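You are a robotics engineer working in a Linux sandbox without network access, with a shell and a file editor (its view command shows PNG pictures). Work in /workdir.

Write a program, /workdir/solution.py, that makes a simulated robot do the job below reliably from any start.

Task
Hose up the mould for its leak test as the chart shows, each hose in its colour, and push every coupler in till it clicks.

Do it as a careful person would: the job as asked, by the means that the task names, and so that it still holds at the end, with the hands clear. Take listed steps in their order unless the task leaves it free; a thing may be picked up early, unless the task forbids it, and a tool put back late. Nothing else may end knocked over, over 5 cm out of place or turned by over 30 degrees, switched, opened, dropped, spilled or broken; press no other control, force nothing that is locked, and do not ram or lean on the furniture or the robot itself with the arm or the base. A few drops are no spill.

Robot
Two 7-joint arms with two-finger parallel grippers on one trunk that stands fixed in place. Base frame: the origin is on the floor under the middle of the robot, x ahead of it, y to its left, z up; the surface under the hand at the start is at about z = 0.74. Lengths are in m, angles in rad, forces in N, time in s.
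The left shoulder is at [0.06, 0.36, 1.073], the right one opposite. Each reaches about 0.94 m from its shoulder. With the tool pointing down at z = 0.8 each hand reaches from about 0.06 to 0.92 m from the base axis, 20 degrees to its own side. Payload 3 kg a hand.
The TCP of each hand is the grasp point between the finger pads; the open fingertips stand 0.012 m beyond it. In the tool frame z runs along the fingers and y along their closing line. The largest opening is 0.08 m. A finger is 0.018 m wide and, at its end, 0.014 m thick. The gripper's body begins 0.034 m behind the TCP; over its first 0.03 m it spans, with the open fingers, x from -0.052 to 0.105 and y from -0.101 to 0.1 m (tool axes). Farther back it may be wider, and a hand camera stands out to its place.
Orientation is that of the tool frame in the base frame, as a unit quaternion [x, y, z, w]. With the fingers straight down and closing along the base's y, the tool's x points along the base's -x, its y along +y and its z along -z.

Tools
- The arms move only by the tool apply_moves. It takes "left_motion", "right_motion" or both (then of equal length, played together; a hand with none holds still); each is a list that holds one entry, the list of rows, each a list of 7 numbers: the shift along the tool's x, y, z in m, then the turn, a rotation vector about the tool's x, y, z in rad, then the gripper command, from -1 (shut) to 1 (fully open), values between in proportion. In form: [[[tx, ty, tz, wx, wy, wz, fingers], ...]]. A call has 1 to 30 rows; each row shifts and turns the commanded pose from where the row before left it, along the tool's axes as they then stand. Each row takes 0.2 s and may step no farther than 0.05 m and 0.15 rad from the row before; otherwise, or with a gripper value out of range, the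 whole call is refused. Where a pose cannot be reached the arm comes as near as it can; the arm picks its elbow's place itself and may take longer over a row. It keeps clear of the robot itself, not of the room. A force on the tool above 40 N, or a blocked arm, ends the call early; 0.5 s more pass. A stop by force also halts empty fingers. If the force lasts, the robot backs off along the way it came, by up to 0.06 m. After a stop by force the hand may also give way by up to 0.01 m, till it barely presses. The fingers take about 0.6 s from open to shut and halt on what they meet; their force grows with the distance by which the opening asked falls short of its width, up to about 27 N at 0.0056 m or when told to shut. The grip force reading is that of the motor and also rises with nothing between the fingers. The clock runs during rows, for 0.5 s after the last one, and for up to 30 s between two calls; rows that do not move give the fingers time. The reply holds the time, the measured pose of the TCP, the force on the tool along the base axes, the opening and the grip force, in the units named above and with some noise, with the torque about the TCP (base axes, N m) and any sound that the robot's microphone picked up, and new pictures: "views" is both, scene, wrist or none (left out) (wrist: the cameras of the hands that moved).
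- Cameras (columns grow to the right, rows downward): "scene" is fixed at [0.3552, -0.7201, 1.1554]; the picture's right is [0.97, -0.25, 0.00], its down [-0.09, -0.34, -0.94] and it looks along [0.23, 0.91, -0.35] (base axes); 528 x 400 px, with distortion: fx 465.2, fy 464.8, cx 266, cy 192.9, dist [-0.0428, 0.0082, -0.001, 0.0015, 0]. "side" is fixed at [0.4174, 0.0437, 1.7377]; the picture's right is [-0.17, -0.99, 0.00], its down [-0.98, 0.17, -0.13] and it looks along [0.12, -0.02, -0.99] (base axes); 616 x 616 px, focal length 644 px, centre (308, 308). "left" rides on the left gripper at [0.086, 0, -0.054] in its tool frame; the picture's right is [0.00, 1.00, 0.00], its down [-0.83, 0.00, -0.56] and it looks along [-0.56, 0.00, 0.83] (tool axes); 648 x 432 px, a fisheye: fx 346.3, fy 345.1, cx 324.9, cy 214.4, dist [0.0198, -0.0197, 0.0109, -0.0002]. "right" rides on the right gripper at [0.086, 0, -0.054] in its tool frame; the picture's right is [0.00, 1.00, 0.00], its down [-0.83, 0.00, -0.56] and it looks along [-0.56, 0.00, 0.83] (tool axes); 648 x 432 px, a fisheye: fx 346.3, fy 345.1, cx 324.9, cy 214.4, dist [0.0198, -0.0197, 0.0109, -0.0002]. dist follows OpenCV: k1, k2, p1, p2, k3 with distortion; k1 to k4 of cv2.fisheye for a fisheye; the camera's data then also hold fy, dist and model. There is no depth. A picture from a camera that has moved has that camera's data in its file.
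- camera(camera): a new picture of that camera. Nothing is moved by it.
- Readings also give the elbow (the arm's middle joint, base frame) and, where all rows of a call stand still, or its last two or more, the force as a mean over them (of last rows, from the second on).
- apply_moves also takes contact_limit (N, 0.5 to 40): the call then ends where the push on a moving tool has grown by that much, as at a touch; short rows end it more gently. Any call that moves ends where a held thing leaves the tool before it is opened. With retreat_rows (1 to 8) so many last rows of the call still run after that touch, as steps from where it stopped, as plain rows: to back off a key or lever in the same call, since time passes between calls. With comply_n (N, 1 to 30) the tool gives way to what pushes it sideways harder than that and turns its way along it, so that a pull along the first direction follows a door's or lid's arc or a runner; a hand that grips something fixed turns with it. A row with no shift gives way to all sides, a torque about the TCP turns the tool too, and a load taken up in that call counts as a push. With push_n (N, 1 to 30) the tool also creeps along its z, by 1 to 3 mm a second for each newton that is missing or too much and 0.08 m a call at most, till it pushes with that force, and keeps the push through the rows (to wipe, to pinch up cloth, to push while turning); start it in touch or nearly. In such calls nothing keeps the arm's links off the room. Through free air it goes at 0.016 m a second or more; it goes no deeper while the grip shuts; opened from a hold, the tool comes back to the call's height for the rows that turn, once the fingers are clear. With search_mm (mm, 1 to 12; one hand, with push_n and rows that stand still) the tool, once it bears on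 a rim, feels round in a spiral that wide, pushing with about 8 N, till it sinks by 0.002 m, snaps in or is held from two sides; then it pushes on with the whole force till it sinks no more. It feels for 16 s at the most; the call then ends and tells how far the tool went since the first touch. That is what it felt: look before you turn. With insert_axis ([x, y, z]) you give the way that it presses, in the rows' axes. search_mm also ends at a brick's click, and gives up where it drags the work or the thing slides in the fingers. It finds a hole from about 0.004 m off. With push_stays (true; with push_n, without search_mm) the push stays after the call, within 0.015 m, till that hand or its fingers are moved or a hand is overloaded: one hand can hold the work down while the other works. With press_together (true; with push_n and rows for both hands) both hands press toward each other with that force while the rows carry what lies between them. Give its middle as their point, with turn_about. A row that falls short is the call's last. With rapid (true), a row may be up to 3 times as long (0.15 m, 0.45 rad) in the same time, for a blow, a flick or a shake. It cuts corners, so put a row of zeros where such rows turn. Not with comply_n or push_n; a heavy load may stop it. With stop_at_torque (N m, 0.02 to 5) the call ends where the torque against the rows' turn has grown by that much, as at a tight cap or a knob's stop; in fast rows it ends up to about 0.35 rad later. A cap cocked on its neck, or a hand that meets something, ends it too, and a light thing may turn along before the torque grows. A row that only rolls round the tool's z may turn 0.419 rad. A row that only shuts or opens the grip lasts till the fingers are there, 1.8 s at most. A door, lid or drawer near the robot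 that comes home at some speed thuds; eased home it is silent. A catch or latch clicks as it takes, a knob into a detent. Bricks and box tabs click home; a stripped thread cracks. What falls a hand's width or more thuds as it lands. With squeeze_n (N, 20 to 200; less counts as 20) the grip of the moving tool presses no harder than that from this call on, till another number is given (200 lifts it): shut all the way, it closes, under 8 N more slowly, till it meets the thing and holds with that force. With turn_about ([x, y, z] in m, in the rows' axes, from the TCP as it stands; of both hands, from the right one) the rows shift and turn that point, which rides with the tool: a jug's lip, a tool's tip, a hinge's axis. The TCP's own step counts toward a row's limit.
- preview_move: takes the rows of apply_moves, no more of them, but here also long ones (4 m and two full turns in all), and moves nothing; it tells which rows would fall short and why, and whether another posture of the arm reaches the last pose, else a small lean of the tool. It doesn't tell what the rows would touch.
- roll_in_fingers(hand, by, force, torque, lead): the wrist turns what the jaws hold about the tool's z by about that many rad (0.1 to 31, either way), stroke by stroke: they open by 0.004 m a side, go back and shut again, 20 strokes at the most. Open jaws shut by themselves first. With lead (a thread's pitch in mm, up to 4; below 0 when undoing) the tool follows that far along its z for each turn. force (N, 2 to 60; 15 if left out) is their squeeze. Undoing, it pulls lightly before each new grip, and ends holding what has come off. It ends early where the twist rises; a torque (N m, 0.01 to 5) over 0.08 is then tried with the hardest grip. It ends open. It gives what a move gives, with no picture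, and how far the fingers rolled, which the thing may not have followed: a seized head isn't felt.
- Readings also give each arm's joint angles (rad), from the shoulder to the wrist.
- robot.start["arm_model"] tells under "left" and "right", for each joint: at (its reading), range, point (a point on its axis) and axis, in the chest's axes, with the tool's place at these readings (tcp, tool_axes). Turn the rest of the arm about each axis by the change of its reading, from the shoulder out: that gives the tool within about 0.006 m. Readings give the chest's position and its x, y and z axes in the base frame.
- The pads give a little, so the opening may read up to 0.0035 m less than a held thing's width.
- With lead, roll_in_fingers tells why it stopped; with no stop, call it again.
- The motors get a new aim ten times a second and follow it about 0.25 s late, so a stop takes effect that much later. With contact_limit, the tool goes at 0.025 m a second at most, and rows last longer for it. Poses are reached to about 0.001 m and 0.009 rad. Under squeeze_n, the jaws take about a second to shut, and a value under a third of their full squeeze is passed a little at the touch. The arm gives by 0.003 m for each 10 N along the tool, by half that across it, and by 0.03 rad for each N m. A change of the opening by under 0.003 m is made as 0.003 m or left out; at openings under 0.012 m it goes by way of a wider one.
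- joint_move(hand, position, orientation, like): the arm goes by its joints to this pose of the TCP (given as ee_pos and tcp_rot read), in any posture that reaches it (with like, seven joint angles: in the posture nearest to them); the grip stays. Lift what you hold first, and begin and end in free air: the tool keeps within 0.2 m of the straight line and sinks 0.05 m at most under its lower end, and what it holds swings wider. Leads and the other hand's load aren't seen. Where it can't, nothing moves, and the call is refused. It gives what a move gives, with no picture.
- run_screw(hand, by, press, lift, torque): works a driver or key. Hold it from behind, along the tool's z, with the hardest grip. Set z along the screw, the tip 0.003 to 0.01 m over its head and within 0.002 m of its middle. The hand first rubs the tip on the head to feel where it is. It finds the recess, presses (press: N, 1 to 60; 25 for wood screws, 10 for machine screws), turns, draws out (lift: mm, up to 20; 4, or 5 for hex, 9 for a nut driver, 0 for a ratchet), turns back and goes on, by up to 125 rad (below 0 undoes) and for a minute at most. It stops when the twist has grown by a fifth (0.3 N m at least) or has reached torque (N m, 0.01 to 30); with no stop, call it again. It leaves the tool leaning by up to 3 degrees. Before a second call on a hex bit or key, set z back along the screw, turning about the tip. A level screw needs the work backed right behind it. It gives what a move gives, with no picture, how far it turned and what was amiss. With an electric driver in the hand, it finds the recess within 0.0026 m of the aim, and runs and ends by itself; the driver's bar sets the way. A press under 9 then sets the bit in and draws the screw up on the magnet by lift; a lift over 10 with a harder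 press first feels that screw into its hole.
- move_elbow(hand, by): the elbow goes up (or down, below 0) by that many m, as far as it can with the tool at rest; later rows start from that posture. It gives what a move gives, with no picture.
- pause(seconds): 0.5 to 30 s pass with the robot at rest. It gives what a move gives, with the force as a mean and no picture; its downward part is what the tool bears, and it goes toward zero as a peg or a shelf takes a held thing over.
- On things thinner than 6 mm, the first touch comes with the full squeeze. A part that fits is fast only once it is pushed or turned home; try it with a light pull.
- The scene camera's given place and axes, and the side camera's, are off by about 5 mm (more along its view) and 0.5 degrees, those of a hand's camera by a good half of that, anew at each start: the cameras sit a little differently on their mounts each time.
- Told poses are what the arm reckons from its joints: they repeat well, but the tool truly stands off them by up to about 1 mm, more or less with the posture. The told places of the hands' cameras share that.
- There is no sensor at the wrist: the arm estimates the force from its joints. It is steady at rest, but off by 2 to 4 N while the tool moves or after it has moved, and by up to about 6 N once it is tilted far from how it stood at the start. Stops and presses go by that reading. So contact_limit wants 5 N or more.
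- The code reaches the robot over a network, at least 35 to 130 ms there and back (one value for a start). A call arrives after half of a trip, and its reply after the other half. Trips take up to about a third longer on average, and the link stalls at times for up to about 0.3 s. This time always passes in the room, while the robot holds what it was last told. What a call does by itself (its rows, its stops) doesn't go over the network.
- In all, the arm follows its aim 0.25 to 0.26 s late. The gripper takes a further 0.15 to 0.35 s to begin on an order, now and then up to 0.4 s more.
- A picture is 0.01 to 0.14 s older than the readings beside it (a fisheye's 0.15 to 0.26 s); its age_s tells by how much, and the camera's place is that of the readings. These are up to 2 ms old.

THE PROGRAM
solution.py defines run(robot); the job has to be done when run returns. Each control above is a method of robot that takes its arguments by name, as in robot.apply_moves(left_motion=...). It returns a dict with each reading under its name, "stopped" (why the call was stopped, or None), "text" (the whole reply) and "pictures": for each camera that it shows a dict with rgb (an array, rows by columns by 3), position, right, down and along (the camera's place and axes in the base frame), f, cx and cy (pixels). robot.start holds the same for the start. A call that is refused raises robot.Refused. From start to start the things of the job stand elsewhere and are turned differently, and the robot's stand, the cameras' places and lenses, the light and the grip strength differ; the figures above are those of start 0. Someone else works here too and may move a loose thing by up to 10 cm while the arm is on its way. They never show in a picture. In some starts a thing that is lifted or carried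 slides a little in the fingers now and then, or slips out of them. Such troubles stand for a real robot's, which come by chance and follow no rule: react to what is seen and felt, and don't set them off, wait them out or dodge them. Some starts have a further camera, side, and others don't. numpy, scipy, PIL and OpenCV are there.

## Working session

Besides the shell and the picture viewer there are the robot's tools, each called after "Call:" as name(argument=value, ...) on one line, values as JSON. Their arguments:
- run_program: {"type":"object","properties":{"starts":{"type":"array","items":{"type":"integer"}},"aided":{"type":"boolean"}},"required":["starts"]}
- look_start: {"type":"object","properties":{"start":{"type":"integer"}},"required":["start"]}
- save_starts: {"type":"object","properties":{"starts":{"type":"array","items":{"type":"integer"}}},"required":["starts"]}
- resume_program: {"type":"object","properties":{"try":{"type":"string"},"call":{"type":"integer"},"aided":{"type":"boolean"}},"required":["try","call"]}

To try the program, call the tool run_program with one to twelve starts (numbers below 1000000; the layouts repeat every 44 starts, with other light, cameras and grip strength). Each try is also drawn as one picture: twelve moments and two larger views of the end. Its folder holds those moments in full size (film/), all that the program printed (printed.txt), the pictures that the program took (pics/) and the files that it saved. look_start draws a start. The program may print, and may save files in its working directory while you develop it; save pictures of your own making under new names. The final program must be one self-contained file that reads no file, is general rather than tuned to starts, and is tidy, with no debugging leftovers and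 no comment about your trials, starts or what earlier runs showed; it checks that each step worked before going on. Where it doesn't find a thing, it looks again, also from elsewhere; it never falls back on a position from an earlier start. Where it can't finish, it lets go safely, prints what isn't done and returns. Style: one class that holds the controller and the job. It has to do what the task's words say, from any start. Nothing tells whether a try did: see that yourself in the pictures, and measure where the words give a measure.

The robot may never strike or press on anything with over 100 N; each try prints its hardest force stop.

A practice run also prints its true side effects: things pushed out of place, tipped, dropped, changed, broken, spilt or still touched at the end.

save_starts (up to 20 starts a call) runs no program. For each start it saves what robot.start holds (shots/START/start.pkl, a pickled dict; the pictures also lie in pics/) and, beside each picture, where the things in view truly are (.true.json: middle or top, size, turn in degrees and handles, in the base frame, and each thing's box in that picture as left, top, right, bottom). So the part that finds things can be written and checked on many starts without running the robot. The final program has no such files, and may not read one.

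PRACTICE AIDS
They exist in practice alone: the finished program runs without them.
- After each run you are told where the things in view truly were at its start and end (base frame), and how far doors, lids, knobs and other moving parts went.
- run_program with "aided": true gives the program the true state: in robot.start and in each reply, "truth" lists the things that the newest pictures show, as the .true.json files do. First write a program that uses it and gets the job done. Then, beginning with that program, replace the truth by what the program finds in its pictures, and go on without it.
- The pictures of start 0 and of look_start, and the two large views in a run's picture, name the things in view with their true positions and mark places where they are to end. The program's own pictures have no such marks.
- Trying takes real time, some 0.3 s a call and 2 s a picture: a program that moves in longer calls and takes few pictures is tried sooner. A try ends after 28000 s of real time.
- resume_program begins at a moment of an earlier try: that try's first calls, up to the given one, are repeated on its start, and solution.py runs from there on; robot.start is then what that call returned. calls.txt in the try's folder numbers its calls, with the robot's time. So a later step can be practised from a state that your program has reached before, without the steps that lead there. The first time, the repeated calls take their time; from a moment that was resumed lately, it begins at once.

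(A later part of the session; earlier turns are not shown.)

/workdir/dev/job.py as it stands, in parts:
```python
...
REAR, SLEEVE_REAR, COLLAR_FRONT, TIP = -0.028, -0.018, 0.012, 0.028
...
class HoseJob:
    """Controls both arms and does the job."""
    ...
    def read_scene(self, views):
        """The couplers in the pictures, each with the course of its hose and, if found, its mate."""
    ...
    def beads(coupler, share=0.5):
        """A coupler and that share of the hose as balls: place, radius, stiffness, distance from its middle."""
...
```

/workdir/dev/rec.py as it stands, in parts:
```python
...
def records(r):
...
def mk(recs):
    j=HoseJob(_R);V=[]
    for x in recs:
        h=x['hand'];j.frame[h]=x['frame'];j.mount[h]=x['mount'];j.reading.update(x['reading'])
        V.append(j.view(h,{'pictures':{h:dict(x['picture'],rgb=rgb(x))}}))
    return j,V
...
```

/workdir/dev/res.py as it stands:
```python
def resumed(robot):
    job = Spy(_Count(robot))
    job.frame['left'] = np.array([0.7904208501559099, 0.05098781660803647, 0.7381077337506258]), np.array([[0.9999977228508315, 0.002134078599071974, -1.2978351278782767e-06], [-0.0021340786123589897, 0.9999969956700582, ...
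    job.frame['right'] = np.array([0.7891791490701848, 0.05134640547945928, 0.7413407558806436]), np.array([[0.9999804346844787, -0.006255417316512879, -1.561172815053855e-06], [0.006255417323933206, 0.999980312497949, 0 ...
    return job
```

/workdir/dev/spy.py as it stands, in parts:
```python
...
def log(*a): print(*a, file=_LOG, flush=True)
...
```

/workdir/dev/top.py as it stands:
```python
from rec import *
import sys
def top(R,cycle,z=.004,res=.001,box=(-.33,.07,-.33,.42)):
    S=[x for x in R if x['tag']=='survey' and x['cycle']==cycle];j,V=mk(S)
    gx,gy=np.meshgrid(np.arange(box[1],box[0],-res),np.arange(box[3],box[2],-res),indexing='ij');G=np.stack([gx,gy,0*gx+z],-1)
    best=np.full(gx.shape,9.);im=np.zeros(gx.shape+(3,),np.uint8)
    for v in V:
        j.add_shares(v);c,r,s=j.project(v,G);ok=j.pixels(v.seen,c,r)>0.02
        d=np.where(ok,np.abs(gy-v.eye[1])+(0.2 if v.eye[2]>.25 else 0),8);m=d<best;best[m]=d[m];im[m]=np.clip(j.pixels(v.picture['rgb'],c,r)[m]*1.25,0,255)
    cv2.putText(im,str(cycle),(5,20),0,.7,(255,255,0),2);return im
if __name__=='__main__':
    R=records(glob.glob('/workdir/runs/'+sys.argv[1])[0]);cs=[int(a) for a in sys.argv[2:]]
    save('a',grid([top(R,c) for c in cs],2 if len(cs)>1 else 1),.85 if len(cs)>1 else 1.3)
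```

```bash
cd /workdir && grep -v '^    ' runs/027_start1107/log.txt | cut -c1-620 | head -70
```

```text
RIG left 2 15 [790.   52.4 740.3] [ 4.8 -0.7  1.9 -2.3  6.1  2.8]
RIG left 7 49 [789.8  49.7 739.9] [ 0.8 -0.1  1.8 -0.1 10.2  0.6]
RIG right 2 16 [792.   49.1 740.2] [3.7 0.2 2.7 1.4 2.8 1.4]
RIG right 7 53 [788.9  50.4 741.5] [ 2.8  0.7 -0.3  3.5  8.  -5.6]
SURVEY 1 call 29 t=59 10 bla(-127,-223,8 y-37 p-1 s0.82)~bla(-99,-182,8 y-34 p-0 s0.80)m0.00 | red(-117,-115,8 y16 p-1 s0.89)~red(-139,-78,8 y48 p-1 s0.86)m0.00 | blu(-51,-15,8 y21 p0 s0.75)~blu(-67,24,8 y22 p-0 s0.76)m0.00 | blu(-120,65,8 y-1 p-1 s0.86)~blu(-119,107,8 y-1 p-1 s0.85)m0.00 | red(-52,195,8 y18 p0 s0.82)~red(-65,235,8 y18 p0 s0.83)m0.00
  plan cost 0.00 l red(-52,195,8 y18 p0 s0.82) b9 at[-60.5 192.2  16.5] yaw18 tilt20 open30 slant0 
  plan cost 0.00 l red(-52,195,8 y18 p0 s0.82) b32 at[-85.7 184.   15.5] yaw18 tilt20 open30 slant0 
  plan cost 0.00 l red(-65,235,8 y18 p0 s0.83) b9 at[-73.3 232.1  16.5] yaw18 tilt20 open30 slant0 
  plan cost 0.00 l red(-65,235,8 y18 p0 s0.83) b32 at[-95.2 224.8  15.5] yaw18 tilt20 open30 slant0 
ACT 1 lay_out cost 0.00 l red(-52,195,8 y18 p0 s0.82) b9 at[-60.5 192.2  16.5] yaw18 tilt20 open30 slant0 0.25
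  there True [ 1.3 -1.3  0. ] 0.59
SURVEY 2 call 49 t=109 10 bla(-127,-223,8 y-37 p-1 s0.81)~bla(-99,-182,8 y-34 p0 s0.79)m0.00 | red(-117,-115,8 y16 p-1 s0.90)~red(-139,-78,8 y48 p-1 s0.86)m0.00 | blu(-51,-15,8 y21 p0 s0.76)~blu(-67,24,8 y22 p-1 s0.77)m0.00 | blu(-120,65,8 y-1 p-1 s0.88)~blu(-119,107,8 y-1 p-1 s0.87)m0.00 | red(-91,251,8 y-1 p0 s0.87)~red(-88,310,8 y5 p0 s0.85)m0.00
  plan cost 0.00 l blu(-51,-15,8 y21 p0 s0.76) b9 at[-59.7 -18.7  16.5] yaw21 tilt20 open30 slant0 
  plan cost 0.00 l blu(-51,-15,8 y21 p0 s0.76) b32 at[-80.9 -27.4  15.5] yaw25 tilt20 open30 slant0 
  plan cost 0.00 l blu(-67,24,8 y22 p-1 s0.77) b9 at[-75.2  20.3  16.5] yaw22 tilt19 open30 slant0 
  plan cost 0.00 l blu(-67,24,8 y22 p-1 s0.77) b32 at[-100.3   10.6   15.5] yaw21 tilt20 open30 slant0 
ACT 2 lay_out cost 0.00 l blu(-51,-15,8 y21 p0 s0.76) b9 at[-59.7 -18.7  16.5] yaw21 tilt20 open30 slant0 0.005
  there True [ 1.4 -0.   0. ] 0.56
SURVEY 3 call 69 t=160 10 bla(-127,-223,8 y-36 p-1 s0.82)~bla(-99,-182,8 y-33 p0 s0.81)m0.00 | red(-117,-115,8 y16 p-1 s0.89)~red(-139,-78,8 y48 p-1 s0.86)m0.00 | blu(-90,5,8 y-0 p-1 s0.83)~blu(-84,48,8 y-1 p-1 s0.81)m0.00 | blu(-124,64,8 y-3 p-1 s0.81)~blu(-119,107,8 y-1 p-1 s0.86)m0.00 | red(-91,251,8 y-1 p-0 s0.86)~red(-88,310,8 y5 p0 s0.85)m0.00
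  plan cost 0.12 r red(-139,-78,8 y48 p-1 s0.86) b6 at[-143.3  -82.5   16.5] yaw48 tilt19 open25 slant0 
  plan cost 0.44 r red(-139,-78,8 y48 p-1 s0.86) b131 at[-223.4 -176.8   23.2] yaw56 tilt20 open30 slant0 
  plan cost 0.12 r red(-117,-115,8 y16 p-1 s0.89) b6 at[-123.1 -116.7   16.5] yaw16 tilt19 open25 slant0 
  plan cost 0.52 r red(-117,-115,8 y16 p-1 s0.89) b149 at[-262.3 -149.3   15.5] yaw24 tilt20 open30 slant0 
ACT 3 lay_out cost 0.12 r red(-139,-78,8 y48 p-1 s0.86) b6 at[-143.3  -82.5   16.5] yaw48 tilt19 open25 slant0 -0.095
  there True [ 1.5  0.4 -0. ] 0.61
SURVEY 4 call 89 t=213 11 bla(-80,-153,8 y-106 p-4 s0.74)~bla(-55,-150,9 y-69 p0 s0.73)m0.00 | red(-87,-96,17 y-9 p10 s0.90)~red(-73,-25,9 y6 p0 s0.75)m0.00 | blu(-88,18,9 y5 p-1 s0.84)~blu(-84,48,8 y-1 p-1 s0.85)m0.00 | blu(-97,55,8 y146 p-2 s0.45)~NONE | blu(-124,64,8 y-3 p0 s0.82)~blu(-119,107,8 y-2 p-1 s0.86)m0.00 | red(-91,251,8 y-1 p0 s0.88)~red(-88,310,8 y5 p0 s0.86)m0.00
  plan cost inf bla(-80,-153,8 y-106 p-4 s0.74)
  plan cost inf bla(-80,-153,8 y-106 p-4 s0.74)
  plan cost inf bla(-55,-150,9 y-69 p0 s0.73)
  plan cost 3.65 r bla(-55,-150,9 y-69 p0 s0.73) b86 at[-81.8 -66.9  15.5] yaw-49 tilt25 open21 slant0 
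  plan cost 0.00 r red(-87,-96,17 y-9 p10 s0.90) b9 at[-95.6 -94.8  22.2] yaw-9 tilt26 open30 slant0 
  plan cost 0.00 r red(-87,-96,17 y-9 p10 s0.90) b32 at[-121.6  -91.    17.6] yaw-7 tilt20 open30 slant0 
  plan cost 0.76 l red(-73,-25,9 y6 p0 s0.75) b9 at[-81.4 -28.5  16.5] yaw6 tilt20 open25 slant0 
  plan cost 0.04 l red(-73,-25,9 y6 p0 s0.75) b41 at[-113.6  -27.6   16.5] yaw0 tilt20 open30 slant0 
ACT 4 lay_out cost 0.00 r red(-87,-96,17 y-9 p10 s0.90) b9 at[-95.6 -94.8  22.2] yaw-9 tilt26 open30 slant0 -0.095
  there True [ 2.5 -0.5  0. ] 0.62
SURVEY 5 call 109 t=265 11 bla(-60,-150,9 y-88 p0 s0.69)~NONE | bla(-83,-144,8 y-126 p-4 s0.74)~NONE | red(-90,-96,8 y-4 p0 s0.89)~red(-87,-32,8 y4 p0 s0.86)m0.00 | blu(-87,18,8 y4 p-1 s0.82)~blu(-84,48,8 y-1 p-1 s0.83)m0.00 | blu(-97,55,8 y145 p-0 s0.45)~NONE | blu(-124,64,8 y-3 p-1 s0.82)~blu(-119,107,8 y-1 p-1 s0.87)m0.00 | red(-91,251,8 y-1 p0 s0.87)~red(-89,310,9 y5 p0 s0.85)m0.00
  plan cost inf bla(-83,-144,8 y-126 p-4 s0.74)
  plan cost inf bla(-83,-144,8 y-126 p-4 s0.74)
  plan cost inf bla(-60,-150,9 y-88 p0 s0.69)
  plan cost inf bla(-60,-150,9 y-88 p0 s0.69)
  plan cost inf bla(-83,-144,8 y-126 p-4 s0.74)
  plan cost inf bla(-83,-144,8 y-126 p-4 s0.74)
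  plan cost inf bla(-83,-144,8 y-126 p-4 s0.74)
  plan cost inf bla(-60,-150,9 y-88 p0 s0.69)
  plan cost inf bla(-60,-150,9 y-88 p0 s0.69)
  plan cost 4.96 r bla(-83,-144,8 y-126 p-4 s0.74) b167 at[-34.5   5.2  15.5] yaw14 tilt25 open30 slant0 
SURVEY 6 call 119 t=290 11 bla(-60,-150,9 y-90 p0 s0.74)~bla(-83,-145,8 y-127 p-1 s0.76)m0.00 | red(-90,-96,8 y-4 p0 s0.91)~red(-87,-32,8 y4 p0 s0.89)m0.00 | blu(-88,18,8 y4 p-0 s0.84)~blu(-85,48,8 y-1 p-1 s0.84)m0.00 | blu(-97,55,8 y145 p-1 s0.45)~NONE | blu(-124,64,8 y-3 p-1 s0.81)~blu(-120,106,8 y-1 p-0 s0.86)m0.00 | red(-91,251,9 y-1 p0 s0.88)~red(-89,310,9 y6 p0 s0.86)m0.00
  plan cost inf bla(-60,-150,9 y-90 p0 s0.74)
  plan cost inf bla(-60,-150,9 y-90 p0 s0.74)
  plan cost inf bla(-83,-145,8 y-127 p-1 s0.76)
  plan cost inf bla(-83,-145,8 y-127 p-1 s0.76)
  plan cost inf bla(-60,-150,9 y-90 p0 s0.74)
  plan cost inf bla(-60,-150,9 y-90 p0 s0.74)
  plan cost inf bla(-60,-150,9 y-90 p0 s0.74)
  plan cost inf bla(-83,-145,8 y-127 p-1 s0.76)
  plan cost inf bla(-83,-145,8 y-127 p-1 s0.76)
  plan cost 0.77 r bla(-60,-150,9 y-90 p0 s0.74) b185 at[-28.5   5.   15.5] yaw-3 tilt25 open30 slant0 
ACT 6 drag cost 0.77 r bla(-60,-150,9 y-90 p0 s0.74) b185 at[-28.5   5.   15.5] yaw-3 tilt25 open30 slant0 [-60.3 -17.4   0. ]
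SURVEY 7 call 137 t=336 12 bla(-74,-169,8 y-99 p-5 s0.77)~bla(-53,-160,8 y-61 p0 s0.69)m0.00 | bla(-84,-111,10 y154 p-3 s0.44)~NONE | red(-114,-103,9 y-1 p0 s0.92)~red(-119,-49,8 y1 p-0 s0.81)m0.00 | blu(-88,21,8 y5 p-1 s0.83)~blu(-85,48,8 y-1 p-0 s0.85)m0.00 | blu(-97,55,8 y145 p-2 s0.46)~NONE | blu(-124,64,8 y-3 p0 s0.81)~blu(-120,107,8 y-1 p-0 s0.86)m0.00 | red(-91,251,8 y-1 p0 s0.88)~red(-88,310,8 y6 p0 s0.86)m0.00
  plan cost inf bla(-74,-169,8 y-99 p-5 s0.77)
  plan cost inf bla(-74,-169,8 y-99 p-5 s0.77)
  plan cost inf bla(-53,-160,8 y-61 p0 s0.69)
  plan cost 1.12 r bla(-53,-160,8 y-61 p0 s0.69) b104 at[-95.1 -67.3  15.5] yaw-52 tilt14 open25 slant0 
ACT 7 lay_out cost 1.12 r bla(-53,-160,8 y-61 p0 s0.69) b104 at[-95.1 -67.3  15.5] yaw-52 tilt14 open25 slant0 -0.225
SURVEY 8 call 157 t=390 11 bla(-93,-209,8 y10 p-0 s0.77)~bla(-99,-168,8 y7 p-0 s0.77)m0.00 | red(-127,-100,8 y5 p0 s0.91)~red(-130,-55,8 y3 p-1 s0.89)m0.00 | blu(-87,21,8 y5 p-1 s0.81)~blu(-84,48,8 y-1 p-1 s0.83)m0.00 | blu(-97,55,8 y146 p-1 s0.45)~NONE | blu(-124,64,8 y-3 p-1 s0.81)~blu(-119,107,8 y-2 p-1 s0.85)m0.00 | red(-91,251,8 y-1 p0 s0.87)~red(-89,310,8 y5 p0 s0.86)m0.00
  plan cost 0.00 r bla(-99,-168,8 y7 p-0 s0.77) b9 at[-107.8 -169.5   16.5] yaw7 tilt20 open30 slant0 
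ACT 8 plug cost 0.00 r bla(-99,-168,8 y7 p-0 s0.77) b9 at[-107.8 -169.5   16.5] yaw7 tilt20 open30 slant0 D
  there True [ 3.4 -0.4 -0. ] 0.55
SURVEY 9 call 178 t=438 11 bla(-42,-253,8 y-30 p0 s0.74)~bla@D(-12,-155,42 y0 p0 s0.64)m0.00 | red(-127,-100,8 y5 p0 s0.91)~red(-130,-55,8 y3 p-1 s0.90)m0.00 | blu(-87,21,8 y5 p-1 s0.83)~blu(-85,48,8 y-1 p-0 s0.83)m0.00 | blu(-97,55,8 y144 p-1 s0.45)~NONE | blu(-124,64,8 y-3 p-1 s0.81)~blu(-119,107,8 y-2 p-0 s0.86)m0.00 | red(-90,251,9 y-0 p0 s0.87)~red(-88,310,8 y5 p0 s0.86)m0.00
```

```bash
cd /workdir/dev && python3 top.py '027_start1104' 2 3 4 5 && cp ../tmp/a.png ../tmp/a1.png && python3 top.py '027_start1107' 3 4 12 17; grep -v '^    ' ../runs/027_start1107/log.txt | cut -c1-520 | sed -n 82,125p
```

```text
  there True [ 2.4 -0.1  0. ] 0.66
SURVEY 12 call 240 t=588 11 F=OUT 2[-12 -10 s0.68 0.71 m0.00] | E=D[-13 -11 s0.52 0.63 m0.00] | blu(-87,21,8 y6 p-1 s0.85)~blu(-84,48,8 y-1 p-0 s0.85)m0.00 | blu(-97,55,8 y146 p-2 s0.45)~NONE | blu(-123,64,8 y-3 p-0 s0.82)~blu(-119,107,8 y-1 p-0 s0.86)m0.00 | red(-90,251,9 y-1 p0 s0.87)~red(-88,310,9 y5 p0 s0.86)m0.00
  plan cost 4.42 l blu(-87,21,8 y6 p-1 s0.85) b12 at[-98.7  20.2  16.5] yaw-2 tilt19 open25 slant0 
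  plan cost 4.38 l blu(-87,21,8 y6 p-1 s0.85) b9 at[-95.7  20.5  16.5] yaw6 tilt13 open21 slant0 
  plan cost 4.31 l blu(-87,21,8 y6 p-1 s0.85) b32 at[-118.5   18.1   15.5] yaw6 tilt20 open30 slant0 
  plan cost 4.34 l blu(-84,48,8 y-1 p-0 s0.85) b9 at[-93.3  48.1  16.5] yaw-1 tilt20 open21 slant0 
  plan cost 4.33 l blu(-84,48,8 y-1 p-0 s0.85) b32 at[-121.    49.5   15.5] yaw-4 tilt20 open38 slant0 
  plan cost 4.31 l blu(-87,21,8 y6 p-1 s0.85) b32 at[-118.5   18.1   15.5] yaw6 tilt20 open30 slant0 
SURVEY 13 call 250 t=613 11 F=OUT 2[-12 -11 s0.66 0.70 m0.00] | E=D[-12 -11 s0.56 0.60 m0.00] | blu(-88,21,8 y6 p-0 s0.84)~blu(-85,48,8 y-2 p-0 s0.84)m0.00 | blu(-97,54,8 y146 p-1 s0.46)~NONE | blu(-124,64,8 y-3 p-1 s0.79)~blu(-120,106,8 y-1 p-1 s0.85)m0.00 | red(-91,251,8 y-1 p0 s0.89)~red(-88,310,9 y6 p0 s0.88)m0.00
  plan cost 4.39 l blu(-88,21,8 y6 p-0 s0.84) b9 at[-96.5  19.7  16.5] yaw-2 tilt20 open21 slant0 
  plan cost 4.39 l blu(-88,21,8 y6 p-0 s0.84) b9 at[-96.5  19.7  16.5] yaw-2 tilt20 open21 slant0 
  plan cost 4.29 l blu(-88,21,8 y6 p-0 s0.84) b32 at[-119.3   17.3   15.5] yaw6 tilt20 open30 slant0 
  plan cost 4.34 l blu(-85,48,8 y-2 p-0 s0.84) b9 at[-94.   47.7  16.5] yaw-2 tilt20 open21 slant0 
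  plan cost 4.33 l blu(-85,48,8 y-2 p-0 s0.84) b41 at[-128.2   48.9   15.5] yaw-3 tilt20 open38 slant0 
  plan cost 4.29 l blu(-88,21,8 y6 p-0 s0.84) b32 at[-119.3   17.3   15.5] yaw6 tilt20 open30 slant0 
SURVEY 14 call 261 t=640 11 F=OUT 2[-12 -11 s0.74 0.72 m0.00] | E=D[-10 -11 s0.57 0.62 m0.00] | blu(-87,21,8 y6 p-0 s0.85)~blu(-85,48,8 y-1 p-0 s0.84)m0.00 | blu(-97,55,8 y145 p-1 s0.46)~NONE | blu(-124,64,8 y-3 p0 s0.82)~blu(-119,107,8 y-2 p-0 s0.86)m0.00 | red(-91,251,9 y-1 p0 s0.89)~red(-88,310,9 y6 p0 s0.88)m0.00
  plan cost 4.42 l blu(-87,21,8 y6 p-0 s0.85) b12 at[-99.3  19.7  16.5] yaw-2 tilt20 open25 slant0 
  plan cost 4.40 l blu(-87,21,8 y6 p-0 s0.85) b9 at[-96.3  20.   16.5] yaw6 tilt14 open21 slant0 
  plan cost 4.33 l blu(-87,21,8 y6 p-0 s0.85) b41 at[-128.    16.3   15.5] yaw9 tilt20 open30 slant0 
  plan cost 4.34 l blu(-85,48,8 y-1 p-0 s0.84) b9 at[-93.8  47.8  16.5] yaw-1 tilt20 open21 slant0 
  plan cost 4.34 l blu(-85,48,8 y-1 p-0 s0.84) b41 at[-128.5   49.4   15.5] yaw-1 tilt20 open38 slant0 
  plan cost 4.33 l blu(-87,21,8 y6 p-0 s0.85) b41 at[-128.    16.3   15.5] yaw9 tilt20 open30 slant0 
SURVEY 15 call 272 t=667 11 F=OUT 2[-11 -11 s0.69 0.74 m0.00] | E=D[-10 -10 s0.57 0.60 m0.00] | blu(-88,21,8 y6 p-1 s0.82)~blu(-85,48,8 y-1 p-1 s0.82)m0.00 | blu(-98,55,8 y144 p-1 s0.44)~NONE | blu(-124,64,8 y-2 p-1 s0.80)~blu(-119,107,8 y-1 p0 s0.86)m0.00 | red(-91,251,8 y-1 p-0 s0.89)~red(-88,310,8 y5 p0 s0.88)m0.00
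  plan cost 4.42 l blu(-88,21,8 y6 p-1 s0.82) b12 at[-99.6  19.9  16.5] yaw-2 tilt19 open25 slant0 
  plan cost 4.38 l blu(-88,21,8 y6 p-1 s0.82) b9 at[-96.6  20.2  16.5] yaw6 tilt13 open21 slant0 
  plan cost 4.27 l blu(-88,21,8 y6 p-1 s0.82) b32 at[-119.5   17.8   15.5] yaw6 tilt20 open30 slant0 
  plan cost 4.34 l blu(-85,48,8 y-1 p-1 s0.82) b9 at[-94.   48.   16.5] yaw-1 tilt19 open21 slant0 
  plan cost 4.33 l blu(-85,48,8 y-1 p-1 s0.82) b41 at[-128.5   49.2   15.5] yaw-3 tilt20 open38 slant0 
  plan cost 4.27 l blu(-88,21,8 y6 p-1 s0.82) b32 at[-119.5   17.8   15.5] yaw6 tilt20 open30 slant0 
SURVEY 16 call 282 t=693 11 F=OUT 2[-12 -10 s0.70 0.71 m0.00] | E=D[-11 -12 s0.52 0.65 m0.00] | blu(-87,21,8 y6 p-1 s0.83)~blu(-85,48,8 y-1 p-1 s0.84)m0.00 | blu(-97,55,8 y146 p-2 s0.45)~NONE | blu(-124,64,8 y-3 p0 s0.81)~blu(-120,107,8 y-2 p-0 s0.86)m0.00 | red(-91,251,8 y-1 p0 s0.87)~red(-88,310,9 y5 p0 s0.86)m0.00
  plan cost 4.34 l blu(-85,48,8 y-1 p-1 s0.84) b9 at[-93.9  47.9  16.5] yaw-1 tilt19 open21 slant0 
  plan cost 4.33 l blu(-85,48,8 y-1 p-1 s0.84) b41 at[-129.5   49.4   15.5] yaw-1 tilt20 open38 slant0 
  plan cost 4.40 l blu(-87,21,8 y6 p-1 s0.83) b9 at[-96.4  20.3  16.5] yaw6 tilt13 open21 slant0 
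  plan cost 4.28 l blu(-87,21,8 y6 p-1 s0.83) b32 at[-119.3   18.    15.5] yaw6 tilt20 open30 slant0 
  plan cost 4.34 l blu(-85,48,8 y-1 p-1 s0.84) b9 at[-93.9  47.9  16.5] yaw-1 tilt19 open21 slant0 
  plan cost 4.34 l blu(-85,48,8 y-1 p-1 s0.84) b9 at[-93.9  47.9  16.5] yaw-1 tilt19 open21 slant0 
  plan cost 4.33 l blu(-85,48,8 y-1 p-1 s0.84) b41 at[-129.5   49.4   15.5] yaw-1 tilt20 open38 slant0 
  plan cost 4.40 l blu(-87,21,8 y6 p-1 s0.83) b9 at[-96.4  20.3  16.5] yaw6 tilt13 open21 slant0 
  plan cost 4.28 l blu(-87,21,8 y6 p-1 s0.83) b32 at[-119.3   18.    15.5] yaw6 tilt20 open30 slant0 
  plan cost 4.33 l blu(-85,48,8 y-1 p-1 s0.84) b41 at[-129.5   49.4   15.5] yaw-1 tilt20 open38 slant0 
SURVEY 17 call 292 t=719 10 F=OUT 2[-11 -11 s0.63 0.71 m0.00] | E=D[-12 -12 s0.55 0.60 m0.00] | blu(-87,21,8 y5 p-1 s0.82)~blu(-85,48,8 y-1 p-0 s0.83)m0.00 | blu(-124,64,8 y-3 p-1 s0.80)~blu(-119,107,8 y-2 p-1 s0.85)m0.00 | red(-90,251,8 y-1 p-0 s0.86)~red(-88,311,8 y5 p0 s0.85)m0.00
  plan cost 3.01 l blu(-85,48,8 y-1 p-0 s0.83) b6 at[-88.7  53.8  16.5] yaw-17 tilt20 open21 slant0 
  plan cost 4.34 l blu(-85,48,8 y-1 p-0 s0.83) b41 at[-125.3   49.5   15.5] yaw-5 tilt20 open38 slant0 
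  plan cost 2.11 l blu(-87,21,8 y5 p-1 s0.82) b12 at[-99.3  17.   16.5] yaw-3 tilt20 open21 slant0 
```

View /workdir/tmp/a1.png

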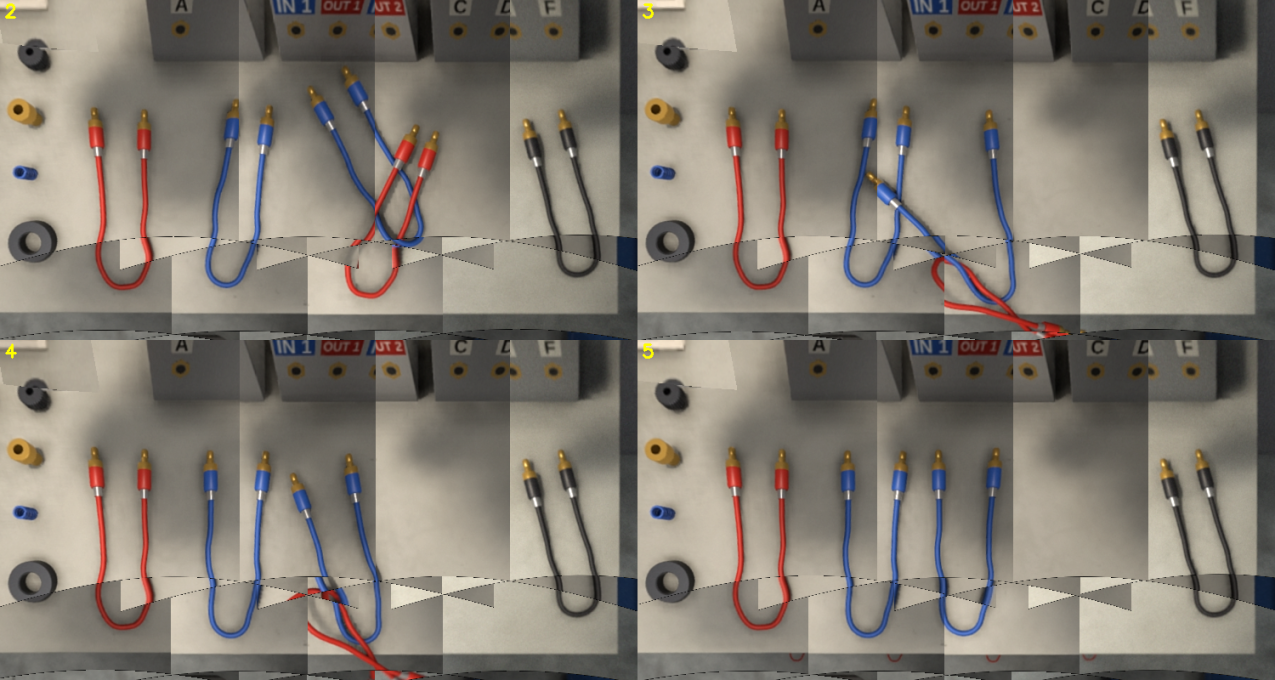

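View /workdir/tmp/a.png

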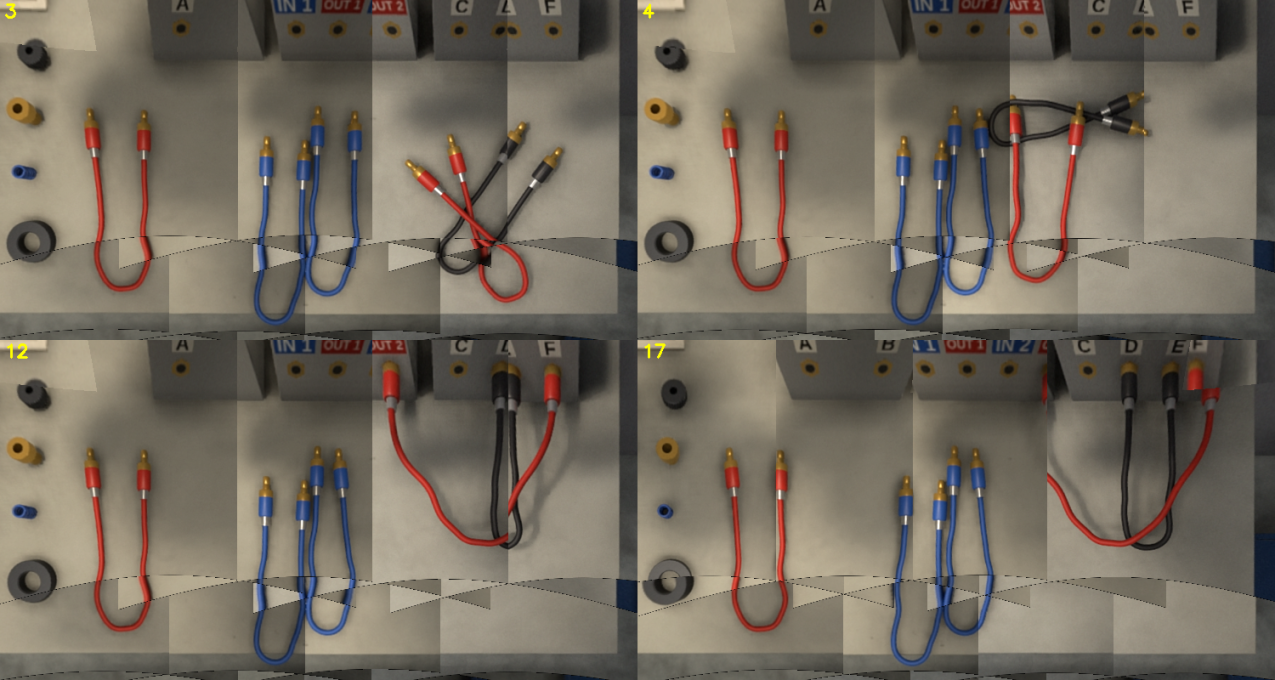

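```bash
cd /workdir/dev && cat lay.py rec.py lib.py mkres.py; ls ../shots | wc -l; ls ../runs | tr '\n' ' '
```

```text
import re,glob,sys
for d in sorted(glob.glob('/workdir/runs/'+sys.argv[1])):
    L=[l for l in open(d+'/log.txt').read().split('\n') if l.startswith(('SURVEY','ACT'))]
    for i,l in enumerate(L):
        if l.startswith('ACT') and 'lay_out' in l and i+1<len(L):
            m=re.search(r' [lr] (\w+)\((-?\d+),(-?\d+),\d+ y(-?\d+).*? b(\d+) .* (-?[\d.]+)$',l.strip())
            if not m: continue
            c,x,y,yaw,b,g=m.groups();g=float(g)*1e3
            if int(b)<20 and len(sys.argv)<3: continue
            best=None
            for h in re.finditer(c+r'\((-?\d+),(-?\d+),(\d+) y(-?\d+)[^)]*\)~'+c+r'\((-?\d+),(-?\d+),(\d+) y(-?\d+)',L[i+1]):
                v=list(map(int,h.groups()));e=min(abs(v[1]-g),abs(v[5]-g))
                if best is None or e<best[0]: best=e,v
            print(d.split('runs/')[1],l.split()[1],c,'b',b,'goal %.0f'%g,best and best[1], best and best[1][5]-best[1][1])
from lib import *
import job, importlib, os
from job import *
np.set_printoptions(precision=3,suppress=True,linewidth=170)
def rundir(r): return glob.glob(f'/workdir/runs/{r:03d}_*')[0] if isinstance(r,int) else r
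def records(r):
    d=rundir(r);out=[];f=open(d+'/views.pkl','rb')
    J=[(n,json.load(open(n))) for n in sorted(glob.glob(d+'/pics/*_left.json')+glob.glob(d+'/pics/*_right.json'))]
    k=0
    while True:
        try: x=pickle.load(f)
        except EOFError: break
        for i in list(range(k,len(J)))+list(range(k)):
            n,m=J[i]
            if np.allclose(m['position'],x['picture']['position'],atol=6e-5) and abs(m['age_s']-x['picture']['age_s'])<1e-3: x['file']=n[:-4]+'png';k=i+1;break
        out.append(x)
    return out
def rgb(x): return cv2.imread(x['file'])[...,::-1].copy()
class _R: start=start(0)
def mk(recs):
    j=HoseJob(_R);V=[]
    for x in recs:
        h=x['hand'];j.frame[h]=x['frame'];j.mount[h]=x['mount'];j.reading.update(x['reading'])
        V.append(j.view(h,{'pictures':{h:dict(x['picture'],rgb=rgb(x))}}))
    return j,V
def surveys(R,tag='survey',n=3):
    S=[x for x in R if x['tag']==tag];return [S[i:i+n] for i in range(0,len(S)-n+1,n)]
def true_couplers(x):
    o,a=x['frame'];H=[];k=-1
    for t in x['truth'] or []:
        if t['name'].endswith(' hose'):k+=1
        elif 'coupler' in t['name']:
            u=heading(np.radians(t['yaw']+90),np.radians(90-t['tilt']))
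            H.append((t['name'].split()[0],k,(np.array(t['centre'])-o)@a,u@a))
    return H
import numpy as np, cv2, pickle, json, glob
def axes(p):
    R=np.array([p['right'],p['down'],p['along']],float).T
    u,_,v=np.linalg.svd(R); return u@v
def project(p,X):
    X=np.asarray(X,float); c=(X-p['position'])@axes(p)
    m=p.get('model'); fy=p.get('fy',p['f'])
    if m=='fisheye':
        r=np.hypot(c[...,0],c[...,1])+1e-12; th=np.arctan2(r,c[...,2]); k=p['dist']
        d=th*(1+k[0]*th**2+k[1]*th**4+k[2]*th**6+k[3]*th**8)/r
        return np.stack([p['cx']+p['f']*d*c[...,0],p['cy']+fy*d*c[...,1]],-1)
    x=c[...,0]/c[...,2];y=c[...,1]/c[...,2]
    if m=='radial':
        k1,k2,p1,p2,k3=p['dist'];r2=x*x+y*y;s=1+k1*r2+k2*r2**2+k3*r2**3
        x,y=x*s+2*p1*x*y+p2*(r2+2*x*x),y*s+p1*(r2+2*y*y)+2*p2*x*y
    return np.stack([p['cx']+p['f']*x,p['cy']+fy*y],-1)
def ray(p,uv):
    uv=np.asarray(uv,float).reshape(-1,1,2);K=np.array([[p['f'],0,p['cx']],[0,p.get('fy',p['f']),p['cy']],[0,0,1]])
    m=p.get('model')
    n=cv2.fisheye.undistortPoints(uv,K,np.array(p['dist'])) if m=='fisheye' else cv2.undistortPoints(uv,K,np.array(p.get('dist',[0.]*5),float))
    d=np.c_[n.reshape(-1,2),np.ones(len(n))]@axes(p).T
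    return d/np.linalg.norm(d,axis=1,keepdims=True)
def tri(obs):
    A=np.zeros((3,3));b=np.zeros(3)
    for p,uv in obs:
        d=ray(p,uv)[0];M=np.eye(3)-np.outer(d,d);A+=M;b+=M@p['position']
    return np.linalg.solve(A,b)
def onz(p,uv,z):
    d=ray(p,uv);return p['position']+d*((z-p['position'][2])/d[:,2])[:,None]
def start(s): return pickle.load(open(f'/workdir/shots/{s}/start.pkl','rb'))
def truth(s):
    T={}
    for f in glob.glob(f'/workdir/shots/{s}/pics/*.true.json'):
        for t in json.load(open(f))['things']: T[(t['name'],tuple(t.get('centre',[])))]=t
    return list(T.values())
def save(name,rgb,z=1):
    if z!=1: rgb=cv2.resize(rgb,None,fx=z,fy=z,interpolation=cv2.INTER_CUBIC if z>1 else cv2.INTER_AREA)
    cv2.imwrite(f'/workdir/tmp/{name}.png',rgb[...,::-1])
def grid(ims,n):
    ims=list(ims)
    while len(ims)%n: ims.append(np.zeros_like(ims[0]))
    return np.vstack([np.hstack(ims[i:i+n]) for i in range(0,len(ims),n)])
import sys,glob
from rec import *
def prelude(run):
    R=records(glob.glob('/workdir/runs/'+run)[0]);out='def resumed(robot):\n    job = Spy(_Count(robot))\n'
    for h in HANDS:
        x=[r for r in R if r['hand']==h and r['tag']=='survey'][0]
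        out+=f'    job.frame[{h!r}] = np.array({x["frame"][0].tolist()}), np.array({x["frame"][1].tolist()}); job.mount[{h!r}] = np.array({x["mount"].tolist()})\n'
    open('/workdir/dev/res.py','w').write(out+'    return job\n')
prelude(sys.argv[1])
44
002_start1 005_start0 006_start0 007_start0 008_start0 009_start0 010_start0 011_start0 011_start3 011_start5 012_start13 012_start21 012_start23 012_start25 012_start28 012_start42 012_start6 012_start8 013_start0 013_start1 013_start3 013_start5 014_start0 014_start2 014_start5 015_start5 016_start13 016_start2 016_start21 016_start4 016_start6 016_start7 016_start8 016_start9 017_start21 018_start13 018_start2 018_start21 018_start23 018_start25 018_start8 019_start21 020_start10 020_start15 020_start18 020_start19 020_start23 020_start27 020_start42 020_start8 021_start42 022_start42 023_start8 024_start55 024_start56 024_start58 024_start60 024_start61 024_start64 024_start66 024_start68 024_start70 024_start72 025_start73 025_start74 025_start76 025_start77 025_start78 025_start80 025_start82 025_start83 025_start85 025_start87 026_start1100 026_start1102 026_start1103 026_start1104 026_start1106 026_start1107 026_start1109 026_start1113 026_start1121 026_start1125 027_start1101 027_start1104 027_start1105 027_start1107 027_start1131 027_start1135 027_start1137 027_start1140 
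```

```bash
cd /workdir/dev && nproc && cat moved.py && cat > cache.py <<'EOF'
from rec import *
import sys,os,re,multiprocessing as mp
cv2.setNumThreads(1)
def one(d):
    out='/workdir/tmp/scenes/'+os.path.basename(d)+'.pkl'
    if os.path.exists(out) and len(sys.argv)<3: return
    try: R=records(d);L=open(d+'/log.txt').read()
    except FileNotFoundError: return
    acts={int(l.split()[1]):l for l in L.split('\n') if l.startswith('ACT')}
    want=sorted({1}|{c+k for c,l in acts.items() if ' lay_out ' in l or ' drag ' in l for k in (0,1)});res={}
    for c in want:
        S=[x for x in R if x['tag']=='survey' and x.get('cycle')==c and 'file' in x]
        if len(S)<6: continue
        j,V=mk(S);res[c]=(j.read_scene(V),acts.get(c),j.frame)
    pickle.dump(res,open(out,'wb'))
if __name__=='__main__':
    os.makedirs('/workdir/tmp/scenes',exist_ok=True)
    with mp.Pool(os.cpu_count()) as p: p.map(one,sorted(glob.glob('/workdir/runs/'+sys.argv[1])),1)
EOF
export OMP_NUM_THREADS=1 OPENBLAS_NUM_THREADS=1; time timeout 570 python3 cache.py '02[04-7]_*'; ls ../tmp/scenes | wc -l
```

```text
2
from lib import *
import re,sys
for d in sorted(sum([glob.glob('/workdir/runs/'+a) for a in sys.argv[1:]],[])):
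    try: L=open(d+'/log.txt').read().split('\n')
    except: continue
    s=int(d.split('start')[-1])%44
    rig=[l for l in L if l.startswith('RIG')]
    if not rig: continue
    o=np.array([float(x) for x in re.search(r'\[(.*?)\]',rig[-1]).group(1).split()])
    prev=np.array([t['centre'][:2] for t in truth(s) if 'coupler' in t['name']])*1e3-o[:2];act=None
    for l in L:
        if l.startswith('ACT'): act=np.array([int(x) for x in re.search(r'\((-?\d+),(-?\d+)',l).groups()])
        if l.startswith('SURVEY'):
            now=np.array([[int(a),int(b)] for a,b in re.findall(r'\((-?\d+),(-?\d+),\d+ y',l)]).reshape(-1,2)
            if len(now):
                gone=[p.round().astype(int).tolist() for p in prev if np.linalg.norm(now-p,axis=1).min()>12 and (act is None or abs(act[1]-p[1])>130) and p[0]<-16]
                if gone: print(d[-11:],l.split()[1],'act',act,'gone',gone)
            prev=now;act=None
36
real	8m12.913s
user	16m9.517s
sys	0m2.458s
```

```bash
cd /workdir/dev && (OMP_NUM_THREADS=1 OPENBLAS_NUM_THREADS=1 nohup python3 cache.py '01[68]_*' >/dev/null 2>&1 &) ; cat > cross.py <<'EOF'
from rec import *
import sys,re
def line(c):
    a=HoseJob.beads(c,1.0);m=c.mate
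    P=a[:,:3];s=a[:,5]
    if m: 
        al=np.arange(REAR+.004,TIP,.004);P=np.r_[P,m.middle+al[:,None]*m.axis];s=np.r_[s,s[-1]+al-REAR]
    return P,s
def crossings(a,b):
    (P,s),(Q,t)=line(a),line(b);out=[]
    d=np.diff(P[:,:2],axis=0)[:,None];e=np.diff(Q[:,:2],axis=0)[None];w=Q[None,:-1,:2]-P[:-1,None,:2]
    cr=lambda u,v:u[...,0]*v[...,1]-u[...,1]*v[...,0]
    den=cr(d,e)+1e-15;u=cr(w,e)/den;v=cr(w,d)/den
    for i,k in zip(*np.nonzero((u>=0)&(u<1)&(v>=0)&(v<1))): out.append((s[i],t[k],P[i,2],Q[k,2],P[i]))
    return out
def hoses(S): return [c for c in S if c.mate and c.middle[1]<c.mate.middle[1] and not c.port and not c.mate.port]
if __name__=='__main__':
  for f in sorted(glob.glob('/workdir/tmp/scenes/'+sys.argv[1]+'.pkl')):
    D=pickle.load(open(f,'rb'))
    for cyc,(S,act,fr) in D.items():
        H=hoses(S)
        for i,a in enumerate(H):
            for b in H[i+1:]:
                X_=crossings(a,b)
                if X_:
                    moved=''
                    if cyc+1 in D:
                        N=np.array([c.middle for c in D[cyc+1][0]]);moved=[int(1e3*np.linalg.norm(N-c.middle,axis=1).min()) for c in (a,a.mate,b,b.mate)]
                    print(f.split('/')[-1][:-4],cyc,a.colour,(a.middle[:2]*1e3).round().astype(int),b.colour,(b.middle[:2]*1e3).round().astype(int),' '.join('%d/%d:%+.0f'%(s*1e3,t*1e3,(z-w)*1e3) for s,t,z,w,_ in X_),'|',re.search(r' [lr] (\w+\(-?\d+,-?\d+).*?( b\d+)',act).expand(r'\1\2') if act else None,moved)
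EOF
python3 cross.py '*'
```

```text
020_start10 1 red [-113 -113] blue [-94 -29] 94/98:-6 168/241:+8 269/311:+8 329/42:-3 | red(-55,183 b9 [0, 0, 0, 0]
020_start10 2 red [-114 -113] blue [-94 -29] 91/101:-6 161/245:+4 269/311:+6 329/45:-4 | blu(-94,-29 b6 [11, 4, 34, 16]
020_start10 3 red [-104 -106] blue [-89   5] 178/154:-7 269/84:-7 | red(-104,-106 b9 [18, 20, 1, 3]
020_start15 1 blue [-107  -40] blue [-101    2] 227/171:-1 329/350:+5 | red(-68,176 b9 [0, 0, 0, 0]
020_start15 2 blue [-101    2] blue [-106  -40] 171/224:+3 353/329:-6 | blu(-117,37 b131 [0, 38, 0, 66]
020_start19 1 red [-123  194] blue [-89  73] 84/266:-8 133/157:+6 | red(-123,194 b41 [68, 59, 49, 71]
020_start19 2 red [-88 253] blue [-203  128] 1/164:+11 52/266:+7 | blu(-221,149 b68 [48, 15, 118, 140]
020_start23 1 black [-106 -216] red [ -80 -120] 108/45:-10 122/346:+2 217/392:+14 259/1:+2 | red(-155,206 b9 [0, 0, 0, 0]
020_start23 2 black [-106 -216] red [ -80 -120] 108/42:-13 122/346:-1 217/392:+16 259/1:+8 | red(-80,-120 b68 [61, 55, 29, 17]
020_start42 1 red [ -63 -172] black [-212 -230] 122/322:-6 164/38:-4 203/73:-6 248/262:-5 | red(-81,180 b9 [0, 0, 0, 0]
020_start42 2 red [ -63 -172] black [-212 -230] 119/322:-6 164/38:-6 203/70:-5 252/266:-5 | blu(-132,127 b9 [0, 0, 0, 0]
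020_start42 2 black [-212 -230] blue [-55 -31] 203/206:+3 213/192:+3 | blu(-132,127 b9 [0, 0, 0, 0]
020_start42 3 red [ -63 -172] black [-212 -230] 122/322:-5 168/42:-5 203/73:-3 252/266:-5 | blu(-55,-31 b9 [0, 0, 0, 0]
020_start42 3 blue [-55 -31] black [-212 -230] 189/213:-4 196/210:-4 | blu(-55,-31 b9 [49, 18, 0, 0]
020_start42 4 red [ -63 -172] black [-212 -229] 126/322:-6 175/42:-4 203/70:-3 248/262:-5 | red(-63,-172 b9 [79, 29, 5, 43]
020_start8 1 red [-106 -124] blue [-95 -18] 112/73:-9 241/122:+3 | red(-163,212 b9 [1, 0, 0, 0]
020_start8 2 red [-106 -124] blue [-96 -18] 112/73:-9 238/126:+7 | blu(-96,-18 b41 [64, 82, 23, 11]
020_start8 3 red [-186 -112] blue [-88   5] 203/196:-2 255/140:-6 | red(-186,-112 b77 [104, 83, 0, 0]
024_start56 3 blue [-91   2] blue [-64  80] 259/164:+3 276/147:+2 287/136:+1 311/112:+3 | blu(-74,119 b9 [1, 3, 37, 13]
024_start60 3 blue [-89   5] blue [-62  84] 238/192:+7 325/101:+5 | blu(-74,123 b9 [1, 3, 38, 13]
024_start64 1 blue [-83   2] blue [-33  79] 73/255:-13 122/182:-5 308/126:+8 353/301:-9 | blu(-42,106 b131 [14, 16, 79, 59]
024_start68 1 red [-75 206] blue [-43  98] 91/283:-8 147/143:+3 | red(-75,206 b9 [44, 14, 12, 15]
024_start70 1 red [-46 201] blue [-85  90] 80/357:-7 143/84:-8 196/126:+11 252/287:+6 | red(-57,221 b59 [46, 46, 50, 25]
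024_start70 2 red [-84 259] blue [-95 159] 143/157:+4 154/171:+4 | blu(-95,159 b104 [5, 5, 29, 7]
024_start72 1 red [-138 -101] blue [-62  10] 266/154:-6 308/266:+8 | red(-71,242 b9 [0, 0, 0, 0]
024_start72 2 red [-138 -102] blue [-62  10] 266/157:-3 308/266:+8 | blu(-62,10 b104 [25, 16, 23, 26]
024_start72 3 red [-147  -78] blue [-86   9] 98/105:-7 161/262:-6 259/325:-8 315/63:-5 | red(-147,-78 b50 [59, 34, 42, 15]
024_start72 4 blue [-94  51] blue [-105  101] 108/77:+8 199/157:+10 | blu(-99,142 b9 [6, 2, 19, 29]
024_start72 5 blue [-90 114] blue [-93  58] 136/150:+4 150/164:+5 | blu(-90,114 b41 [3, 16, 4, 3]
024_start72 6 blue [-85  81] blue [-94  53] 63/59:-5 227/171:-7 | blu(-87,114 b41 [3, 5, 7, 52]
024_start72 7 blue [-95  21] blue [-88  83] 126/273:-7 189/213:-7 | blu(-88,83 b122 [0, 2, 27, 22]
025_start73 1 blue [-69 -12] blue [-107   80] 108/26:+8 168/325:+13 189/304:+8 252/70:-6 | red(-83,217 b9 [0, 0, 0, 0]
025_start73 2 blue [-69 -12] blue [-107   80] 108/26:+8 164/325:+13 192/301:+5 255/66:-7 | blu(-107,80 b104 [30, 8, 56, 24]
025_start73 3 blue [-68  19] blue [-89 133] 112/-2:-13 157/371:-6 220/332:-7 269/35:-9 | blu(-46,33 b95 [23, 47, 41, 31]
025_start74 1 blue [-97  76] red [-77 230] 119/147:+6 175/234:+17 238/276:+8 294/87:-8 | red(-77,230 b9 [9, 6, 24, 22]
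025_start76 3 blue [-89  19] blue [-64  95] 276/150:+5 294/133:+5 | blu(-69,123 b50 [0, 0, 41, 16]
025_start77 1 red [-117 -154] blue [-91 -79] 241/150:-3 308/301:-17 | red(-86,211 b9 [0, 0, 0, 0]
025_start77 2 red [-117 -154] blue [-91 -79] 245/147:-3 311/301:-16 | blu(-126,144 b9 [0, 0, 0, 0]
025_start77 3 red [-116 -153] blue [-91 -79] 241/147:-6 308/304:-17 | blu(-90,-56 b104 [0, 0, 36, 59]
025_start78 1 red [ -70 -128] black [-132 -222] 108/311:-5 206/241:+7 | red(-96,210 b9 [0, 0, 0, 0]
025_start78 2 red [ -70 -129] black [-132 -222] 108/311:-4 210/238:+7 | blu(-113,-11 b9 [0, 0, 0, 0]
025_start78 3 red [ -70 -128] black [-132 -222] 112/308:-4 210/238:+8 | blu(-75,149 b9 [0, 0, 0, 0]
025_start78 3 blue [-89   4] blue [-59 111] 241/196:+6 318/115:+5 | blu(-75,149 b9 [1, 4, 29, 30]
025_start78 4 red [ -70 -129] black [-132 -222] 105/311:-5 206/238:+6 | red(-70,-129 b41 [35, 7, 20, 24]
025_start80 1 red [ -62 -127] blue [-74 -65] 136/245:-15 182/182:-5 269/112:-5 318/332:-14 | red(-61,219 b9 [0, 0, 0, 0]
025_start80 1 black [-141 -213] blue [-74 -65] 245/213:-10 248/220:-11 | red(-61,219 b9 [0, 0, 0, 0]
025_start80 2 red [ -62 -127] blue [-74 -65] 143/241:-15 189/175:-6 273/108:-7 322/329:-10 | blu(-105,103 b9 [0, 0, 0, 0]
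025_start80 3 red [ -62 -128] blue [-75 -65] 140/241:-17 189/178:-5 273/112:-5 322/329:-12 | blu(-82,-43 b104 [0, 1, 23, 46]
025_start82 1 red [-116 -121] black [-160 -221] 108/262:-4 213/182:+9 | red(-76,189 b9 [0, 0, 0, 0]
025_start82 2 red [-117 -121] black [-160 -221] 108/269:-5 220/192:+3 | red(-117,-121 b9 [38, 39, 9, 22]
025_start82 10 blue [-81  38] blue [-101   -6] 164/234:+0 | blu(-83,150 b9 [0, 25, 0, 8]
025_start83 1 red [ -64 -132] black [-117 -253] 140/280:-6 189/238:+6 | red(-67,190 b9 [0, 0, 0, 0]
025_start83 1 blue [-55  65] blue [-42 -28] 108/262:-7 164/199:+6 | red(-67,190 b9 [0, 0, 0, 0]
025_start83 2 red [ -64 -131] black [-117 -253] 140/283:-4 189/238:+5 | blu(-60,104 b9 [0, 0, 0, 0]
025_start83 2 blue [-42 -28] blue [-55  65] 196/161:-10 262/105:+7 | blu(-60,104 b9 [16, 9, 55, 24]
025_start83 3 black [-117 -253] red [ -64 -132] 238/189:-4 283/140:+5 | blu(-51,-15 b32 [0, 0, 0, 0]
025_start83 3 blue [-84 113] blue [-51 -15] 66/231:+7 98/199:+7 | blu(-51,-15 b32 [4, 1, 41, 61]
025_start83 4 red [ -64 -131] black [-117 -253] 136/283:-5 189/238:+8 | red(-82,-95 b9 [56, 17, 48, 13]
025_start83 4 blue [-89   2] blue [-88 114] 332/63:+4 | red(-82,-95 b9 [0, 0, 0, 0]
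025_start83 5 red [-82 -78] black [-148 -216] 101/206:+8 143/150:+8 | bla(-128,-204 b59 [34, 17, 63, 42]
025_start83 5 blue [-89   2] blue [-88 114] 332/63:+4 | bla(-128,-204 b59 [0, 1, 0, 0]
025_start83 6 blue [-88 113] blue [-89   2] 66/332:-4 | blu(-88,175 b12 [47, 4, 20, 37]
025_start85 1 blue [-131  -24] blue [-129   90] 140/119:+6 192/259:+12 234/294:+7 297/52:-3 | red(-57,198 b9 [0, 0, 0, 0]
025_start85 2 blue [-128   90] blue [-130  -23] 52/297:+7 122/140:-9 259/192:-8 294/234:-7 | blu(-128,90 b12 [46, 45, 22, 32]
025_start87 1 red [-67 -65] blue [-123   -3] 185/105:+5 | red(-99,194 b9 [0, 0, 0, 0]
025_start87 2 red [-67 -65] blue [-123   -3] 185/101:+8 | blu(-123,-3 b122 [5, 2, 39, 22]
025_start87 3 red [-68 -70] blue [-94  24] 185/262:-9 269/329:-9 | red(-68,-70 b9 [34, 43, 0, 1]
027_start1104 1 red [-111  -84] blue [-37   5] 52/143:+7 105/213:-4 308/255:+10 364/101:+10 | red(-68,240 b9 [0, 0, 0, 0]
027_start1104 2 red [-111  -84] blue [-37   4] 52/143:+6 108/213:-4 308/259:+5 364/101:+9 | blu(-37,4 b12 [92, 66, 52, 48]
027_start1104 3 blue [-84 106] blue [-89   6] 84/368:-10 | blu(-76,148 b9 [7, 29, 4, 67]
027_start1107 1 red [-117 -115] black [-127 -223] 56/262:+4 115/133:-4 276/108:+5 325/252:+8 | red(-52,195 b9 [0, 0, 0, 0]
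027_start1107 2 red [-117 -115] black [-127 -223] 56/262:+4 115/133:-4 280/108:+6 325/252:+11 | blu(-51,-15 b9 [0, 0, 0, 0]
027_start1107 3 red [-117 -115] black [-127 -223] 56/255:+4 119/126:-6 276/101:+5 325/245:+10 | red(-139,-78 b6 [36, 56, 84, 35]
027_start1107 4 red [-87 -96] black [ -80 -153] -26/52:+13 -14/297:+16 364/224:+6 412/133:+6 | red(-87,-96 b9 [9, 16, 8, 4]
027_start1107 7 red [-114 -103] black [ -74 -169] 408/231:-5 | bla(-53,-160 b104 [12, 12, 24, 46]
027_start1137 3 blue [-87   5] blue [-88  71] 210/178:+5 301/87:+7 | blu(-95,111 b9 [4, 2, 22, 6]
```

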